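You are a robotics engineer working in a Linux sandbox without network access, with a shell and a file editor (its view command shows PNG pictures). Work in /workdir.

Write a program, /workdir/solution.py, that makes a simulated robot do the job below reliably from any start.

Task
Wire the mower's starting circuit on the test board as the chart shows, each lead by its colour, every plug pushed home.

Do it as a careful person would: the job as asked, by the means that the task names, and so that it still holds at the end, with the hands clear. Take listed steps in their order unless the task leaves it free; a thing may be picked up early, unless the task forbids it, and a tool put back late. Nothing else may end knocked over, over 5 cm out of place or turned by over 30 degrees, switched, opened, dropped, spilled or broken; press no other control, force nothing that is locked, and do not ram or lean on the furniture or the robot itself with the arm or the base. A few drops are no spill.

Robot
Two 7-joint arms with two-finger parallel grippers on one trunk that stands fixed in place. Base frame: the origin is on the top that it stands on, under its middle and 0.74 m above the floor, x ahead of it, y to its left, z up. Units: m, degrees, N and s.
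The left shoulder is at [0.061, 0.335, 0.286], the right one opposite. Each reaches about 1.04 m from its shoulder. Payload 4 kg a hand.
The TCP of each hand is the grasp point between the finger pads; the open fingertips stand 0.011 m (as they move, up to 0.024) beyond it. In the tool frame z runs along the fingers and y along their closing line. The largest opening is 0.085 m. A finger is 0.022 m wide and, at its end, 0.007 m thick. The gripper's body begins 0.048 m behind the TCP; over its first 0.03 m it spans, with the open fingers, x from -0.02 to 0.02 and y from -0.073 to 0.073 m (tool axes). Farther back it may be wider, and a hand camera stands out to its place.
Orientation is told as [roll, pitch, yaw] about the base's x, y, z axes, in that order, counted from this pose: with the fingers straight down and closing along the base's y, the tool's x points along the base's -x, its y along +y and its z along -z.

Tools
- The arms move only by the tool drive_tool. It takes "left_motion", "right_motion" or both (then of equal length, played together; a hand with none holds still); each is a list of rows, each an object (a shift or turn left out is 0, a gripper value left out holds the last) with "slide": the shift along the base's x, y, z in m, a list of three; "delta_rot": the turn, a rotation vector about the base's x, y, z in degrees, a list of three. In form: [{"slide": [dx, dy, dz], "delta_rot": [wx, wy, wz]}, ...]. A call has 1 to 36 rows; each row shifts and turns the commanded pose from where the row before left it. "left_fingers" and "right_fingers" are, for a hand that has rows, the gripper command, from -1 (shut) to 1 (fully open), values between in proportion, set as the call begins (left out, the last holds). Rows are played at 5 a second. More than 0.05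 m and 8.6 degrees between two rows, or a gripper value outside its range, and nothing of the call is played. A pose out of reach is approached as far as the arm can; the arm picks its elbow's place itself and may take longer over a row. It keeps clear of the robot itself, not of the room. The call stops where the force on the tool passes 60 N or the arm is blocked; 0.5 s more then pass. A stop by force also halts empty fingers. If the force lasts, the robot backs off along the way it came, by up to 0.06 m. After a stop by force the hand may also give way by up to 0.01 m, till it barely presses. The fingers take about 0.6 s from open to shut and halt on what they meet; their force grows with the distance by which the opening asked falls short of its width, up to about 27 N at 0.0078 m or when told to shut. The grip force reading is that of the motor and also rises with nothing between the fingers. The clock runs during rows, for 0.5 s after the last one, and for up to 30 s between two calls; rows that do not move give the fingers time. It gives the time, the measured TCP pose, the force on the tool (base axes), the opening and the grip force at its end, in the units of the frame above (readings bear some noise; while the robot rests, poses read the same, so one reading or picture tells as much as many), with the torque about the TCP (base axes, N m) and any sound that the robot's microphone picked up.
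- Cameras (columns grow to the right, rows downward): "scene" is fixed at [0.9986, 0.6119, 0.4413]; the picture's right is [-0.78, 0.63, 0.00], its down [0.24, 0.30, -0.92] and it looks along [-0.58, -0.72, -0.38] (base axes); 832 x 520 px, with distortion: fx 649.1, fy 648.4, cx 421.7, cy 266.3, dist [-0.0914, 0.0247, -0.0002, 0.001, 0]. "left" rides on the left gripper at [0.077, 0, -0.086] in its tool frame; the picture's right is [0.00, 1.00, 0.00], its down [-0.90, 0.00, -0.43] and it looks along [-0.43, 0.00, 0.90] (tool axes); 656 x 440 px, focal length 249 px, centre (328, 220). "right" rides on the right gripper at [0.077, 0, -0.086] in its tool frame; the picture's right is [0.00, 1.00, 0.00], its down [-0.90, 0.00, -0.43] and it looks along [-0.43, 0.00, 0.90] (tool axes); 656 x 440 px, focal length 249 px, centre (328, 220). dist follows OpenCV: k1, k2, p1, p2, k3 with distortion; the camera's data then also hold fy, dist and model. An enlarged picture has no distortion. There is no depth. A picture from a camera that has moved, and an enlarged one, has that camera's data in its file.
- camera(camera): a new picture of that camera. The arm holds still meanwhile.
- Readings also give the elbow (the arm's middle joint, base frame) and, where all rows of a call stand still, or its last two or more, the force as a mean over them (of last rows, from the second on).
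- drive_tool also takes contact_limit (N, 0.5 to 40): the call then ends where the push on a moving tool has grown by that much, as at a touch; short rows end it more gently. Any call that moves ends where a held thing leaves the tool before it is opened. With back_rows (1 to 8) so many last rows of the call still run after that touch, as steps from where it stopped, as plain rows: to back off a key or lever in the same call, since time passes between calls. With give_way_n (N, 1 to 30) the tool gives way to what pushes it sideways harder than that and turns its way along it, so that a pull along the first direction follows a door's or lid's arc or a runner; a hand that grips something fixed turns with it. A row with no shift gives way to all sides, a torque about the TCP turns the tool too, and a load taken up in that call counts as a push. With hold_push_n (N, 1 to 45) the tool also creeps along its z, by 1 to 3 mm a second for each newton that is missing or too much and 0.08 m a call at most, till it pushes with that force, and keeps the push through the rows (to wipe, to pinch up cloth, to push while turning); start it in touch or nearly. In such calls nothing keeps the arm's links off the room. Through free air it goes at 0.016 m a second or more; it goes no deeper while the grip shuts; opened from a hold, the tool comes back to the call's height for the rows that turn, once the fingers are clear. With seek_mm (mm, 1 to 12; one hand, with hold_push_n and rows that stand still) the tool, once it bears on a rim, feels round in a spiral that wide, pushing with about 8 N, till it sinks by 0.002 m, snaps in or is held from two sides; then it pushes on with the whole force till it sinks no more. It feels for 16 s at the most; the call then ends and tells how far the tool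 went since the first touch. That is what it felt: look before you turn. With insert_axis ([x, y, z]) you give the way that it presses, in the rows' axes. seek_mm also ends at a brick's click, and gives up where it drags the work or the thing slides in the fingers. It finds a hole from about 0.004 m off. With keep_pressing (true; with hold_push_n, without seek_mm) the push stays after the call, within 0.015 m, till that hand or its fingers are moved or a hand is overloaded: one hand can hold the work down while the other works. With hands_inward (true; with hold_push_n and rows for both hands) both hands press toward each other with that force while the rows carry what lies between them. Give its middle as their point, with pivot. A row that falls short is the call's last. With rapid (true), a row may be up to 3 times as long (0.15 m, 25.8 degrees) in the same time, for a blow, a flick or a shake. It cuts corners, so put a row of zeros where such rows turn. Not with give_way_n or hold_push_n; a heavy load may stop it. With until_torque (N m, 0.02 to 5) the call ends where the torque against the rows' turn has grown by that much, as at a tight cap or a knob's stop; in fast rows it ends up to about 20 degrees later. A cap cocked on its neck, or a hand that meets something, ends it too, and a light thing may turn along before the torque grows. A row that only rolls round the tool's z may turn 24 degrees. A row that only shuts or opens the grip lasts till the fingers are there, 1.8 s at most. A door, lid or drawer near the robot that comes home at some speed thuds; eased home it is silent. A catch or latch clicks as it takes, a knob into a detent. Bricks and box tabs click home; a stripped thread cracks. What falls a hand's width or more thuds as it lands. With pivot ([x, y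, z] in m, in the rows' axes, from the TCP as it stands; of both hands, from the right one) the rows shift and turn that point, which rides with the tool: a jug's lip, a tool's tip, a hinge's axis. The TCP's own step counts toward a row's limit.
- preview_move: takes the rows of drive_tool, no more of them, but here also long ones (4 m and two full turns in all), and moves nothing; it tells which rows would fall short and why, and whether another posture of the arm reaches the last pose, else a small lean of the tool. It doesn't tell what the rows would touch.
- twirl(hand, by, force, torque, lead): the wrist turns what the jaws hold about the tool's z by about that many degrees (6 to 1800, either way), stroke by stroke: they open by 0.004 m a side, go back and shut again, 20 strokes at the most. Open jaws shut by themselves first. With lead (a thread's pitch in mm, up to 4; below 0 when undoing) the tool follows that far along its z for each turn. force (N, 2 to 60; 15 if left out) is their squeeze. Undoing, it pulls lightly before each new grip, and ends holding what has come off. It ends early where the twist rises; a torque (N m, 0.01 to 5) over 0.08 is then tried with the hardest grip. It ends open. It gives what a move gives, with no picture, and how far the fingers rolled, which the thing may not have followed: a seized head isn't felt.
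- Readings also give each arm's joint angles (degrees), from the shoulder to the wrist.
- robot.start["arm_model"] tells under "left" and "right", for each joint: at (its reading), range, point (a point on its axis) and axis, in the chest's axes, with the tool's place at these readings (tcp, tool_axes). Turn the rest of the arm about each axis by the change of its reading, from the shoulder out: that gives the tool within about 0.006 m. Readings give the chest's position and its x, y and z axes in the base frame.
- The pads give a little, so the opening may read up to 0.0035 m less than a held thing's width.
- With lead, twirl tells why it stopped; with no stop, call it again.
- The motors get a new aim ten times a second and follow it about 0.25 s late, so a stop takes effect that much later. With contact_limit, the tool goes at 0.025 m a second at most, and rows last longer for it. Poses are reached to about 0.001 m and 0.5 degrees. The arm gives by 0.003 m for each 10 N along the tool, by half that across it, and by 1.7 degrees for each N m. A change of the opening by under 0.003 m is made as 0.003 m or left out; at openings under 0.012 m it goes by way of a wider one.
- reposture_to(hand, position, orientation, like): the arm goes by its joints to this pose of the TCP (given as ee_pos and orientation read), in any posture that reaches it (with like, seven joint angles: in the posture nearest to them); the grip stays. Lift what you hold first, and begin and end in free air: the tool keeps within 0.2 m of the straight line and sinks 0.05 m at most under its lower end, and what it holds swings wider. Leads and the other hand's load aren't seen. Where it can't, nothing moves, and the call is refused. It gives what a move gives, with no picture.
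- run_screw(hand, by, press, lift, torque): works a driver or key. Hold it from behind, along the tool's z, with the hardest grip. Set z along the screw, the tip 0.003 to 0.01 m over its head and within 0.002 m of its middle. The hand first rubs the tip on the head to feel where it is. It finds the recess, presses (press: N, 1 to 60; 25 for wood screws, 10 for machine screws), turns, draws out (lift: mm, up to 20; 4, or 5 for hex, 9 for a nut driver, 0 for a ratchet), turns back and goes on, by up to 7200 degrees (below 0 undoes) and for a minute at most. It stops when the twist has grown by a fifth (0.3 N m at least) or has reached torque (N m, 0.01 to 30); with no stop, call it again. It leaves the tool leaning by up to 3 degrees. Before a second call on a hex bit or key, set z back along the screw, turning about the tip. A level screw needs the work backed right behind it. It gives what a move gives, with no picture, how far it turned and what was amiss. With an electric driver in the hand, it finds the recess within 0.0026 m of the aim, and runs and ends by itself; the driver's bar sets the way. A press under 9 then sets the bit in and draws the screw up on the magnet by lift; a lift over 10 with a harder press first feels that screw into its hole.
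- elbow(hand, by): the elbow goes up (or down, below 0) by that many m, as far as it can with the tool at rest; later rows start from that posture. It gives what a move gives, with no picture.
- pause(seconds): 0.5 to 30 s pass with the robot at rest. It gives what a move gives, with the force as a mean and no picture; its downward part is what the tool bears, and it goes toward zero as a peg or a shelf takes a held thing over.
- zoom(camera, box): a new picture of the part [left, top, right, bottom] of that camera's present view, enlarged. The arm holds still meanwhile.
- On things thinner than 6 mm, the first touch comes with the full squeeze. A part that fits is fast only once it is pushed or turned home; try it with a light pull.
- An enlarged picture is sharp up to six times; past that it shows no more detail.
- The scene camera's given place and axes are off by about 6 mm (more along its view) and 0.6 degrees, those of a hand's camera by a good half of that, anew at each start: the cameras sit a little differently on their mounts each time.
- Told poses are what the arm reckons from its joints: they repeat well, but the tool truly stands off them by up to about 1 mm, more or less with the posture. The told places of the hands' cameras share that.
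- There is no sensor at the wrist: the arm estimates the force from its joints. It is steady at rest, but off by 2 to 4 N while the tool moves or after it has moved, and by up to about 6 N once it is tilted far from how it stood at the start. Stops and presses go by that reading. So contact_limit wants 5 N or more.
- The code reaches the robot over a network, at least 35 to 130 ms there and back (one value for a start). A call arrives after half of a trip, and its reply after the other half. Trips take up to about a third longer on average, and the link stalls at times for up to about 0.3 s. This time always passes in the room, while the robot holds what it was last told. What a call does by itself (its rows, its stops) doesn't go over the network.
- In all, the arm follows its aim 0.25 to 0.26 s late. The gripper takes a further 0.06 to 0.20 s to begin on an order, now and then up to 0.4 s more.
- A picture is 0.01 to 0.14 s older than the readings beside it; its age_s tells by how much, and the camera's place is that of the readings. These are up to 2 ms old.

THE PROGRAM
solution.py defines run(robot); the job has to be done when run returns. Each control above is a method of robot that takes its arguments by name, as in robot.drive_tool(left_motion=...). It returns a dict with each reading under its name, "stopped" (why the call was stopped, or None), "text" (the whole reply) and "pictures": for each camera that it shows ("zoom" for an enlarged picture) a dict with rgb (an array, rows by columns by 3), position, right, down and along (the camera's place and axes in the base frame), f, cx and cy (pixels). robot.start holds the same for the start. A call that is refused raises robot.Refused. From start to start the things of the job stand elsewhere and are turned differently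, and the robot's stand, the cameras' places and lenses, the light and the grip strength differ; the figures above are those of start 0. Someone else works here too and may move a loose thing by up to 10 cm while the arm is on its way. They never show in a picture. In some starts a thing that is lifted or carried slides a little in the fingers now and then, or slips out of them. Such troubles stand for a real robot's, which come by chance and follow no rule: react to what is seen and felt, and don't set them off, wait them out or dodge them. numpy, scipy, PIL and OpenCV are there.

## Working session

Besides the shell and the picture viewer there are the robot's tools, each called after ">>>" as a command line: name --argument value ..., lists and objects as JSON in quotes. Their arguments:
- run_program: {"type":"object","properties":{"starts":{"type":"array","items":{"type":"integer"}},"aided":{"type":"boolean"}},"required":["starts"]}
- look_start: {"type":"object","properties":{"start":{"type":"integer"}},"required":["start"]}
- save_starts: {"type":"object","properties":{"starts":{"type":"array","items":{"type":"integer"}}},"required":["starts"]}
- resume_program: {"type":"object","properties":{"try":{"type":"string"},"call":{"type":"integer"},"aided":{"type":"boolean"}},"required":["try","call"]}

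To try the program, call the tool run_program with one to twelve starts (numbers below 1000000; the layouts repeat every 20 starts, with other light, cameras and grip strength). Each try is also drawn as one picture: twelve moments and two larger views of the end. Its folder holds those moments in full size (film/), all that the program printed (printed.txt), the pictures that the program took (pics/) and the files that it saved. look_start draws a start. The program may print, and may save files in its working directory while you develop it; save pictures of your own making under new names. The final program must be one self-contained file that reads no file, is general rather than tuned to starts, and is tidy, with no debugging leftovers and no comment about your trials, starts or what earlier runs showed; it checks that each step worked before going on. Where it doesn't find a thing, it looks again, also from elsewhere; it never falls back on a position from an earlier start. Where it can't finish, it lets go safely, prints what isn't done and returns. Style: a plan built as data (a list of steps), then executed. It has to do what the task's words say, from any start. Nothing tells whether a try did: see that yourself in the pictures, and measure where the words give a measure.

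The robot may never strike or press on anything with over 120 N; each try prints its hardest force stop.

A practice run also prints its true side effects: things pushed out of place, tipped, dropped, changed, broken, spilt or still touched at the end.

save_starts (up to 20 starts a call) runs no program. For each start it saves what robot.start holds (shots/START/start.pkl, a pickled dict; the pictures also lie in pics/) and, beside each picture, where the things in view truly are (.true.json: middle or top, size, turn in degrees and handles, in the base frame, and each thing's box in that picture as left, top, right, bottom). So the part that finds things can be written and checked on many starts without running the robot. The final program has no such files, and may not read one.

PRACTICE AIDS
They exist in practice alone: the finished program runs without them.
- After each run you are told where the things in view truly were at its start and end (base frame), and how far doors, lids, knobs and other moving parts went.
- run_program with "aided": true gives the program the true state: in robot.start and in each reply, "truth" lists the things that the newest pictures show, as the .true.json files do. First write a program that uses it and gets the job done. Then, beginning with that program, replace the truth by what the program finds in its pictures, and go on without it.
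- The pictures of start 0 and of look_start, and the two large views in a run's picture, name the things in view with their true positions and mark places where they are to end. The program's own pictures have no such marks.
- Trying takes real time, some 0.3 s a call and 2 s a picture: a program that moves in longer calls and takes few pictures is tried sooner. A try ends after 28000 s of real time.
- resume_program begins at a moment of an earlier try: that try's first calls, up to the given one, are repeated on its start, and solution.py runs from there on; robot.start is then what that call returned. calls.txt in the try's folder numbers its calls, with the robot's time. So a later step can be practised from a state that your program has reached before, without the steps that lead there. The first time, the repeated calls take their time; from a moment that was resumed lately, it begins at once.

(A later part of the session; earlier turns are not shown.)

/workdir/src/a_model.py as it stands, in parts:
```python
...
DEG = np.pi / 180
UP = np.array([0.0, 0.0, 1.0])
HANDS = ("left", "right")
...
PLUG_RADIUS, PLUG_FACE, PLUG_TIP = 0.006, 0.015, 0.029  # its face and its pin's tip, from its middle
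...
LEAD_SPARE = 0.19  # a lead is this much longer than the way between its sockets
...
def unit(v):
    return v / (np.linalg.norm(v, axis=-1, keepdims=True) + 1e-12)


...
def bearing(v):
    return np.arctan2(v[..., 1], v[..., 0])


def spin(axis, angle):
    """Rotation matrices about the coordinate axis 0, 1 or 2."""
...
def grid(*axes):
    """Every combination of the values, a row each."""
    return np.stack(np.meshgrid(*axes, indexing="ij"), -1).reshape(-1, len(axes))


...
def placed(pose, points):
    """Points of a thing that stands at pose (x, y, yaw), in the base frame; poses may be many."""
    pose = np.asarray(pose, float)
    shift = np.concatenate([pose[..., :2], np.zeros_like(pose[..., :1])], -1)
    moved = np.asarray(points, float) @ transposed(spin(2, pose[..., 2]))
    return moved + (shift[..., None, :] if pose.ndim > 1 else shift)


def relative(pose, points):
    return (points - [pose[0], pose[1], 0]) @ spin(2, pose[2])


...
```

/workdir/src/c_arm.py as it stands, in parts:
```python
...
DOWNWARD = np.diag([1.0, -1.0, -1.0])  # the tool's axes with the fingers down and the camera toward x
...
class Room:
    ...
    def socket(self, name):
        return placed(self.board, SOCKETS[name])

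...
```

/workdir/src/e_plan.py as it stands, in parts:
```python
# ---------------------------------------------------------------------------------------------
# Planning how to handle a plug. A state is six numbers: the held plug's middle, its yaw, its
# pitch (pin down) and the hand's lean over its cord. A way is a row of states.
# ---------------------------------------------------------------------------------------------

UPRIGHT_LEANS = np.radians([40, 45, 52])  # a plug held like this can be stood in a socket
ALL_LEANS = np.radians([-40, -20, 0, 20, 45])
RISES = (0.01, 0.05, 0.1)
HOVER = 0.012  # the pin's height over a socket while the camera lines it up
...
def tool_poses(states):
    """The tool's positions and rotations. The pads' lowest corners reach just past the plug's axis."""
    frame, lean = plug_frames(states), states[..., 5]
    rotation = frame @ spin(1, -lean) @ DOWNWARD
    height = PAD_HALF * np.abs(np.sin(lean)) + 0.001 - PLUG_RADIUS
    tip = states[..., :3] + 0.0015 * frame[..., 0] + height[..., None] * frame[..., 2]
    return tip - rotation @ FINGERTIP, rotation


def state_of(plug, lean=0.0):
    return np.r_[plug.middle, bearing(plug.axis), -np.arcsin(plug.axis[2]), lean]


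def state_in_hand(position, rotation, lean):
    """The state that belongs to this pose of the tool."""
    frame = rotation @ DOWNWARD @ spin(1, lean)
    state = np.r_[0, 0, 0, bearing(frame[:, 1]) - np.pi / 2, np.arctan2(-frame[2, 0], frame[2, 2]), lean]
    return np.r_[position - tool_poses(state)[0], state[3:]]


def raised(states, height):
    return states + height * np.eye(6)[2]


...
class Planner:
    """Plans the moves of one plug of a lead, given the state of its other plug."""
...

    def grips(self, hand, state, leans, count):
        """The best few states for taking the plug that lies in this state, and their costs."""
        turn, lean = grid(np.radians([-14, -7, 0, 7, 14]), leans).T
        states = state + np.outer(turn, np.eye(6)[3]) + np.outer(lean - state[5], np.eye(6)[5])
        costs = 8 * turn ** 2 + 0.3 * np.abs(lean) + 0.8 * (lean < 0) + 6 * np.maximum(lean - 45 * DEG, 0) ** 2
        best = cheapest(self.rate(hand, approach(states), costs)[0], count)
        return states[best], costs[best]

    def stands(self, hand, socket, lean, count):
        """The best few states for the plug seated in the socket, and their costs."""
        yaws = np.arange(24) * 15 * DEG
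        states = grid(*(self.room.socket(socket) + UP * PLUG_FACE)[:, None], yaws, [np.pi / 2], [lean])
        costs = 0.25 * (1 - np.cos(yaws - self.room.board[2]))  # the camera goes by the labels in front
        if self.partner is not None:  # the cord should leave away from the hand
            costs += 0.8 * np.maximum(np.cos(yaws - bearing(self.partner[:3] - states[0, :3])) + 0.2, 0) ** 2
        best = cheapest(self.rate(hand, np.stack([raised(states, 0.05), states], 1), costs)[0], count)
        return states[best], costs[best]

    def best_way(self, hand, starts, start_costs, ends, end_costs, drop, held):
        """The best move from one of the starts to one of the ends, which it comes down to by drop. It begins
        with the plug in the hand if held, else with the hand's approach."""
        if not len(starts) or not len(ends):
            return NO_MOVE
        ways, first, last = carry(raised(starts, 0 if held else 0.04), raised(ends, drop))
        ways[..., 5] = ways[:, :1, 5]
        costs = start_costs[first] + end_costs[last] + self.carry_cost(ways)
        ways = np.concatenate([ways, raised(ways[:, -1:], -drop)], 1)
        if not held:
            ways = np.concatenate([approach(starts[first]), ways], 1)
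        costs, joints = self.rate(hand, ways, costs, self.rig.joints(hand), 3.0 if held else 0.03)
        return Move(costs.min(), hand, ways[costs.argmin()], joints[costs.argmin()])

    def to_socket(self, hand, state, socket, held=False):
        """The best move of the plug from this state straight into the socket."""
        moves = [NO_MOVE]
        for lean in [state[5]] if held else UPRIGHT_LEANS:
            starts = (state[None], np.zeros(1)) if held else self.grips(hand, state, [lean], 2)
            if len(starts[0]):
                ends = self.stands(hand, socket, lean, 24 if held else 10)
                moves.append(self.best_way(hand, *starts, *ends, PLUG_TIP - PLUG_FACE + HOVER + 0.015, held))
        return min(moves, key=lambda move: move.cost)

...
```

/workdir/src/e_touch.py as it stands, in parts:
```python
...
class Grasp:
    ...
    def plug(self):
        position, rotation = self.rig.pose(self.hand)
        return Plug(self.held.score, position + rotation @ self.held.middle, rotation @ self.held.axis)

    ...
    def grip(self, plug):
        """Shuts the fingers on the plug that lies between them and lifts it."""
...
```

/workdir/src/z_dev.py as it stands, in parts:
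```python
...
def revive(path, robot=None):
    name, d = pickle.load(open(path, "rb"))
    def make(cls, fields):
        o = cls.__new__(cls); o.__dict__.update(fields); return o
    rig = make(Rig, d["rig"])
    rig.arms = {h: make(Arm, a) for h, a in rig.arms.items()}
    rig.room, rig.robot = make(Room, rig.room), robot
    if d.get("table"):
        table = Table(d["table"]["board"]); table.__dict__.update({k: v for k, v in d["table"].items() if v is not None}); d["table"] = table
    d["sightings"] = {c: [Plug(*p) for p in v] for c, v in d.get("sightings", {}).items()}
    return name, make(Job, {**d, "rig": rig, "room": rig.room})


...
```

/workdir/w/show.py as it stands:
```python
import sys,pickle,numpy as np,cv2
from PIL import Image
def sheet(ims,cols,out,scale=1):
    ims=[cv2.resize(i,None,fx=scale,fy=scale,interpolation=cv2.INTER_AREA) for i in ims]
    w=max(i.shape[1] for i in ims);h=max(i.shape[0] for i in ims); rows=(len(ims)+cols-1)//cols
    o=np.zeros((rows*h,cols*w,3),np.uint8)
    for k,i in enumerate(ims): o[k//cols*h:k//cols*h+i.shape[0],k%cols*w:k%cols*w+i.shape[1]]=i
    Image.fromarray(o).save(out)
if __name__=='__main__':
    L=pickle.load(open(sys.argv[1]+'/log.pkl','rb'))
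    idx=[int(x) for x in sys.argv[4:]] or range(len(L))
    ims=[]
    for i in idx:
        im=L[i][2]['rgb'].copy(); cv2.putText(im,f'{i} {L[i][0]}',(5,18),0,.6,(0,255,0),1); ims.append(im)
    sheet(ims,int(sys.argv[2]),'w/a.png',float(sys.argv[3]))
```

```bash
cd /workdir && python3 - <<'EOF'
p='src/e_plan.py'; s=open(p).read()
s=s.replace('''# Planning how to handle a plug. A state is six numbers: the held plug's middle, its yaw, its
# pitch (pin down) and the hand's lean over its cord. A way is a row of states.''','''# Planning how to handle a plug. A state is seven numbers: the held plug's middle, its yaw, its
# pitch (pin down) and the grip: the hand's lean over the cord, and its roll, which is 0 with the
# camera toward the pin and pi with the camera toward the cord. A way is a row of states.''')
s=s.replace('''UPRIGHT_LEANS = np.radians([40, 45, 52])  # a plug held like this can be stood in a socket
ALL_LEANS = np.radians([-40, -20, 0, 20, 45])
''','''UPRIGHT_GRIPS = np.radians([(40, 0), (45, 0), (52, 0), (15, 180), (23, 180), (31, 180)])  # these reach a socket
ALL_GRIPS = np.radians([(-25, 0), (0, 0), (25, 0), (-40, 180), (-20, 180), (0, 180)])
''')
s=s.replace("rotation = frame @ spin(1, -lean) @ DOWNWARD\n","rotation = frame @ spin(1, -lean) @ DOWNWARD @ spin(2, states[..., 6])\n")
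s=s.replace('''def state_of(plug, lean=0.0):
    return np.r_[plug.middle, bearing(plug.axis), -np.arcsin(plug.axis[2]), lean]''','''def state_of(plug):
    return np.r_[plug.middle, bearing(plug.axis), -np.arcsin(plug.axis[2]), 0, 0]''')
s=s.replace('''def state_in_hand(position, rotation, lean):
    """The state that belongs to this pose of the tool."""
    frame = rotation @ DOWNWARD @ spin(1, lean)
    state = np.r_[0, 0, 0, bearing(frame[:, 1]) - np.pi / 2, np.arctan2(-frame[2, 0], frame[2, 2]), lean]''','''def state_in_hand(position, rotation, lean, roll):
    """The state that belongs to this pose of the tool."""
    frame = rotation @ spin(2, -roll) @ DOWNWARD @ spin(1, lean)
    state = np.r_[0, 0, 0, bearing(frame[:, 1]) - np.pi / 2, np.arctan2(-frame[2, 0], frame[2, 2]), lean, roll]''')
s=s.replace("np.eye(6)[2]","np.eye(7)[2]")
s=s.replace('''    def grips(self, hand, state, leans, count):''','''    def grips(self, hand, state, grips, count):''')
s=s.replace('''        turn, lean = grid(np.radians([-14, -7, 0, 7, 14]), leans).T
        states = state + np.outer(turn, np.eye(6)[3]) + np.outer(lean - state[5], np.eye(6)[5])
        costs = 8 * turn ** 2 + 0.3 * np.abs(lean) + 0.8 * (lean < 0) + 6 * np.maximum(lean - 45 * DEG, 0) ** 2
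''','''        turn = np.tile(np.radians([-14, -7, 0, 7, 14]), len(grips))
        states = np.c_[state[:5] + np.outer(turn, np.eye(5)[3]), np.repeat(grips, 5, 0)]
        costs = 8 * turn ** 2 + 0.3 * np.abs(states[:, 5])
''')
s=s.replace("def stands(self, hand, socket, lean, count)","def stands(self, hand, socket, grip, count)").replace("yaws, [np.pi / 2], [lean])","yaws, [np.pi / 2], *grip[:, None])")
s=s.replace("ways[..., 5] = ways[:, :1, 5]\n        ","")
s=s.replace('''        for lean in [state[5]] if held else UPRIGHT_LEANS:
            starts = (state[None], np.zeros(1)) if held else self.grips(hand, state, [lean], 2)
            if len(starts[0]):
                ends = self.stands(hand, socket, lean, 24 if held else 10)''','''        for grip in [state[5:]] if held else UPRIGHT_GRIPS:
            starts = (state[None], np.zeros(1)) if held else self.grips(hand, state, [grip], 2)
            if len(starts[0]):
                ends = self.stands(hand, socket, grip, 24 if held else 10)''')
open(p,'w').write(s)
EOF
cat > w/t8.py <<'EOF'
from dev import *
import json,collections
rng=np.random.default_rng(0); res=collections.defaultdict(list); G=UPRIGHT_GRIPS.copy()
for d in ['012_start0','012_start2','012_start5','013_start1','013_start10','013_start14','013_start29']:
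    s=int(d.split('start')[1]); d='/workdir/runs/'+d
    last=sorted(glob.glob(d+'/state_*.pkl'),key=lambda p:int(p.split('_')[-1][:-4]))[-1]
    _,job=revive(last); rig=job.rig; room=job.room; room.plugged=[]
    lay='A' if room.board[0]>.3 else 'B'
    for c,first,y0 in (('yellow','solenoid COIL',.38),('red','battery +',-.38),('blue','solenoid OUT',.27),('black','battery -',-.27)):
        second=[n for n in job.wiring[c] if n!=first][0]; Lg=np.linalg.norm(room.socket(first)-room.socket(second))+LEAD_SPARE
        anchor=np.r_[room.socket(first)+UP*PLUG_FACE,0,np.pi/2,0,0]
        for k in (0,1):
          for rep in range(3):
            p=placed(room.board,[rng.uniform(0,.15),y0+rng.uniform(-.02,.04)*np.sign(y0),.006]); yaw=rng.uniform(-.5,.5)
            if k==0:
                st=np.r_[p,yaw,0,0,0]; pl=Planner(rig,None,c,Lg,st+np.r_[0,np.sign(y0)*.048,0,0,0,0,0],False); sock=first
            else:
                w=p+[0,np.sign(y0)*.048,0]-anchor[:3]; w[2]=0; r=min(np.linalg.norm(w),np.sqrt((Lg-.085)**2-anchor[2]**2))
                st=np.r_[anchor[:2]+unit(w)[:2]*r,.006,bearing(w)-np.sign(y0)*rng.uniform(0,.5),.1,0,0]; pl=Planner(rig,None,c,Lg,anchor,True); sock=second
            row=[]
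            for g in (G[:3],G[3:]):
                UPRIGHT_GRIPS=g; row.append(min(pl.to_socket(h,st,sock).cost for h in HANDS))
            res[lay,c,k].append(row)
          room.plugged.append(sock)
for key in sorted(res):
    r=np.array(res[key]); print(key,'fwd %d back %d either %d of %d'%((r[:,0]<5).sum(),(r[:,1]<5).sum(),(r.min(1)<5).sum(),len(r)),'median',np.round(np.median(r,0),1))
EOF
time python3 w/t8.py
```

```text
Traceback (most recent call last):
  File "/workdir/w/t8.py", line 7, in <module>
    _,job=revive(last); rig=job.rig; room=job.room; room.plugged=[]
          ~~~~~~^^^^^^
  File "<string>", line 1688, in revive
AttributeError: 'list' object has no attribute 'items'

real	0m1.208s
user	0m0.838s
sys	0m0.157s
```

```bash
cd /workdir && sed -i 's/for c, v in d.get("sightings", {}).items()}/for c, v in (d.get("sightings") or {}).items()} if isinstance(d.get("sightings"), dict) else {}/' src/z_dev.py && time python3 w/t8.py
```

```text
('A', 'black', 0) fwd 6 back 6 either 6 of 6 median [2.8 2.8]
('A', 'black', 1) fwd 6 back 6 either 6 of 6 median [1.7 1.7]
('A', 'blue', 0) fwd 6 back 6 either 6 of 6 median [1.7 1.7]
('A', 'blue', 1) fwd 6 back 6 either 6 of 6 median [2.1 2.1]
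('A', 'red', 0) fwd 6 back 6 either 6 of 6 median [2.5 2.5]
('A', 'red', 1) fwd 6 back 6 either 6 of 6 median [2.2 2.2]
('A', 'yellow', 0) fwd 6 back 6 either 6 of 6 median [2.7 2.7]
('A', 'yellow', 1) fwd 6 back 6 either 6 of 6 median [1.6 1.6]
('B', 'black', 0) fwd 14 back 14 either 14 of 15 median [1.2 1.2]
('B', 'black', 1) fwd 15 back 15 either 15 of 15 median [1.1 1.1]
('B', 'blue', 0) fwd 15 back 15 either 15 of 15 median [2.5 2.5]
('B', 'blue', 1) fwd 0 back 0 either 0 of 15 median [inf inf]
('B', 'red', 0) fwd 15 back 15 either 15 of 15 median [2. 2.]
('B', 'red', 1) fwd 15 back 15 either 15 of 15 median [2.2 2.2]
('B', 'yellow', 0) fwd 15 back 15 either 15 of 15 median [3.4 3.4]
('B', 'yellow', 1) fwd 15 back 15 either 15 of 15 median [2.9 2.9]
real	1m51.978s
user	1m50.811s
sys	0m0.893s
```

```bash
cd /workdir && sed -i 's/UPRIGHT_GRIPS=g;/sys.modules["dev"].UPRIGHT_GRIPS=g;/' w/t8.py && time python3 w/t8.py
```

```text
('A', 'black', 0) fwd 2 back 6 either 6 of 6 median [inf 2.8]
('A', 'black', 1) fwd 6 back 6 either 6 of 6 median [1.8 1.7]
('A', 'blue', 0) fwd 6 back 6 either 6 of 6 median [1.8 1.8]
('A', 'blue', 1) fwd 6 back 6 either 6 of 6 median [2.1 2.1]
('A', 'red', 0) fwd 6 back 6 either 6 of 6 median [2.5 2.7]
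('A', 'red', 1) fwd 6 back 6 either 6 of 6 median [2.2 2.4]
('A', 'yellow', 0) fwd 6 back 6 either 6 of 6 median [2.7 3.1]
('A', 'yellow', 1) fwd 6 back 6 either 6 of 6 median [1.6 1.8]
('B', 'black', 0) fwd 13 back 14 either 14 of 15 median [1.2 1.3]
('B', 'black', 1) fwd 15 back 15 either 15 of 15 median [1.1 1.2]
('B', 'blue', 0) fwd 14 back 15 either 15 of 15 median [2.5 2.7]
('B', 'blue', 1) fwd 0 back 0 either 0 of 15 median [inf inf]
('B', 'red', 0) fwd 15 back 15 either 15 of 15 median [2.  2.2]
('B', 'red', 1) fwd 15 back 15 either 15 of 15 median [2.2 2.3]
('B', 'yellow', 0) fwd 15 back 15 either 15 of 15 median [3.5 3.4]
('B', 'yellow', 1) fwd 0 back 15 either 15 of 15 median [inf 2.9]
real	1m2.929s
user	1m0.847s
sys	0m0.481s
```

```bash
cd /workdir && cat > w/t9.py <<'EOF'
from dev import *
import dev
rng=np.random.default_rng(0)
dev.UPRIGHT_GRIPS=np.radians([(40,0),(46,0),(15,180),(23,180),(31,180),(38,180)])
for d in ['012_start2','012_start5','013_start10','013_start14','013_start29']:
    d='/workdir/runs/'+d
    last=sorted(glob.glob(d+'/state_*.pkl'),key=lambda p:int(p.split('_')[-1][:-4]))[-1]
    _,job=revive(last); rig=job.rig; room=job.room
    c='blue'; y0=.27; print(d[-7:],room.board, 'base',relative(room.board,rig.arms['right'].shoulder)[:2])
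    for plugged in ([],job.wiring['yellow']+job.wiring['red']):
      for first in job.wiring[c]:
        room.plugged=plugged+[first]
        second=[n for n in job.wiring[c] if n!=first][0]; Lg=np.linalg.norm(room.socket(first)-room.socket(second))+LEAD_SPARE
        anchor=np.r_[room.socket(first)+UP*PLUG_FACE,0,np.pi/2,0,0]; out=[]
        for x in (0.0,.07,.14):
            p=placed(room.board,[x,y0+.048,.006])
            w=p-anchor[:3]; w[2]=0; r=min(np.linalg.norm(w),np.sqrt((Lg-.085)**2-anchor[2]**2))
            st=np.r_[anchor[:2]+unit(w)[:2]*r,.006,bearing(w)-.3,.1,0,0]; pl=Planner(rig,None,c,Lg,anchor,True)
            m=min((pl.to_socket(h,st,second) for h in HANDS),key=lambda m:m.cost)
            g=[''.join(str(int(len(pl.grips(h,st,[g],1)[0]))) for g in dev.UPRIGHT_GRIPS) for h in HANDS]
            out.append('%.1f %s g%s'%(m.cost,'' if m.hand is None else (m.hand[0],np.round(m.states[-1,[3,5,6]]/DEG).tolist()),g))
        s=[''.join(str(min(9,len(pl.stands(h,second,g,24)[0]))) for g in dev.UPRIGHT_GRIPS) for h in HANDS]
        print('  ',len(plugged),second[:9],s,' | '.join(out).replace("'",""))
EOF
time python3 w/t9.py
```

```text
_start2 [ 0.2134 -0.4991  0.0072] base [-0.1523  0.1703]
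   0 motor + ['000000', '773589'] inf  g[001000, 000000] | inf  g[001110, 000000] | inf  g[101111, 000000]
   0 solenoid  ['554455', '995899'] 1.9 (l, [45.0, 23.0, 180.0]) g[001100, 000000] | 1.8 (l, [45.0, 23.0, 180.0]) g[001110, 000000] | 1.7 (l, [45.0, 23.0, 180.0]) g[101110, 001000]
   4 motor + ['000000', '553347'] inf  g[001000, 000000] | inf  g[001110, 000000] | inf  g[101111, 000000]
   4 solenoid  ['554455', '884487'] 1.9 (l, [45.0, 23.0, 180.0]) g[001100, 000000] | 1.8 (l, [45.0, 23.0, 180.0]) g[001110, 000000] | 1.7 (l, [45.0, 23.0, 180.0]) g[101110, 001000]
_start5 [ 0.2137 -0.4995 -0.0018] base [-0.1541  0.1693]
   0 solenoid  ['554455', '995899'] 1.9 (l, [45.0, 23.0, 180.0]) g[001100, 000000] | 1.8 (l, [45.0, 23.0, 180.0]) g[001110, 000000] | 1.7 (l, [45.0, 23.0, 180.0]) g[101110, 001000]
   0 motor + ['000000', '883689'] inf  g[001000, 000000] | inf  g[001110, 000000] | inf  g[101111, 000000]
   4 solenoid  ['554455', '884488'] 1.9 (l, [45.0, 23.0, 180.0]) g[001100, 000000] | 1.8 (l, [45.0, 23.0, 180.0]) g[001110, 000000] | 1.7 (l, [45.0, 23.0, 180.0]) g[101110, 001000]
   4 motor + ['000000', '553347'] inf  g[001000, 000000] | inf  g[001110, 000000] | inf  g[101111, 000000]
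start10 [ 0.2129 -0.4988 -0.0034] base [-0.1537  0.1681]
   0 motor + ['000000', '883689'] inf  g[001000, 000000] | inf  g[001110, 000000] | inf  g[101111, 000000]
   0 solenoid  ['554555', '995999'] 1.9 (l, [45.0, 23.0, 180.0]) g[001100, 000000] | 1.8 (l, [45.0, 23.0, 180.0]) g[001110, 000000] | 1.7 (l, [45.0, 23.0, 180.0]) g[101110, 001000]
   4 motor + ['000000', '553347'] inf  g[001000, 000000] | inf  g[001110, 000000] | inf  g[101111, 000000]
   4 solenoid  ['554555', '884588'] 1.9 (l, [45.0, 23.0, 180.0]) g[001100, 000000] | 1.8 (l, [45.0, 23.0, 180.0]) g[001110, 000000] | 1.7 (l, [45.0, 23.0, 180.0]) g[101110, 001000]
start14 [ 0.213  -0.4992 -0.0024] base [-0.1536  0.1688]
   0 motor + ['000000', '883689'] inf  g[001000, 000000] | inf  g[001110, 000000] | inf  g[101111, 000000]
   0 solenoid  ['554455', '995899'] 1.9 (l, [45.0, 23.0, 180.0]) g[001100, 000000] | 1.8 (l, [45.0, 23.0, 180.0]) g[001110, 000000] | 1.7 (l, [45.0, 23.0, 180.0]) g[101110, 001000]
   4 motor + ['000000', '553347'] inf  g[001000, 000000] | inf  g[001110, 000000] | inf  g[101111, 000000]
   4 solenoid  ['554455', '884488'] 1.9 (l, [45.0, 23.0, 180.0]) g[001100, 000000] | 1.8 (l, [45.0, 23.0, 180.0]) g[001110, 000000] | 1.7 (l, [45.0, 23.0, 180.0]) g[101110, 001000]
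start29 [ 0.2133 -0.4984 -0.0009] base [-0.1534  0.1682]
   0 motor + ['000000', '883689'] inf  g[001000, 000000] | inf  g[001110, 000000] | inf  g[101111, 000000]
   0 solenoid  ['554555', '995999'] 1.9 (l, [45.0, 23.0, 180.0]) g[001100, 000000] | 1.7 (l, [45.0, 23.0, 180.0]) g[001110, 000000] | 1.7 (l, [45.0, 23.0, 180.0]) g[101110, 001000]
   4 motor + ['000000', '553357'] inf  g[001000, 000000] | inf  g[001110, 000000] | inf  g[101111, 000000]
   4 solenoid  ['554555', '884588'] 1.9 (l, [45.0, 23.0, 180.0]) g[001100, 000000] | 1.7 (l, [45.0, 23.0, 180.0]) g[001110, 000000] | 1.7 (l, [45.0, 23.0, 180.0]) g[101110, 001000]
real	0m8.783s
user	0m8.769s
sys	0m0.064s
```

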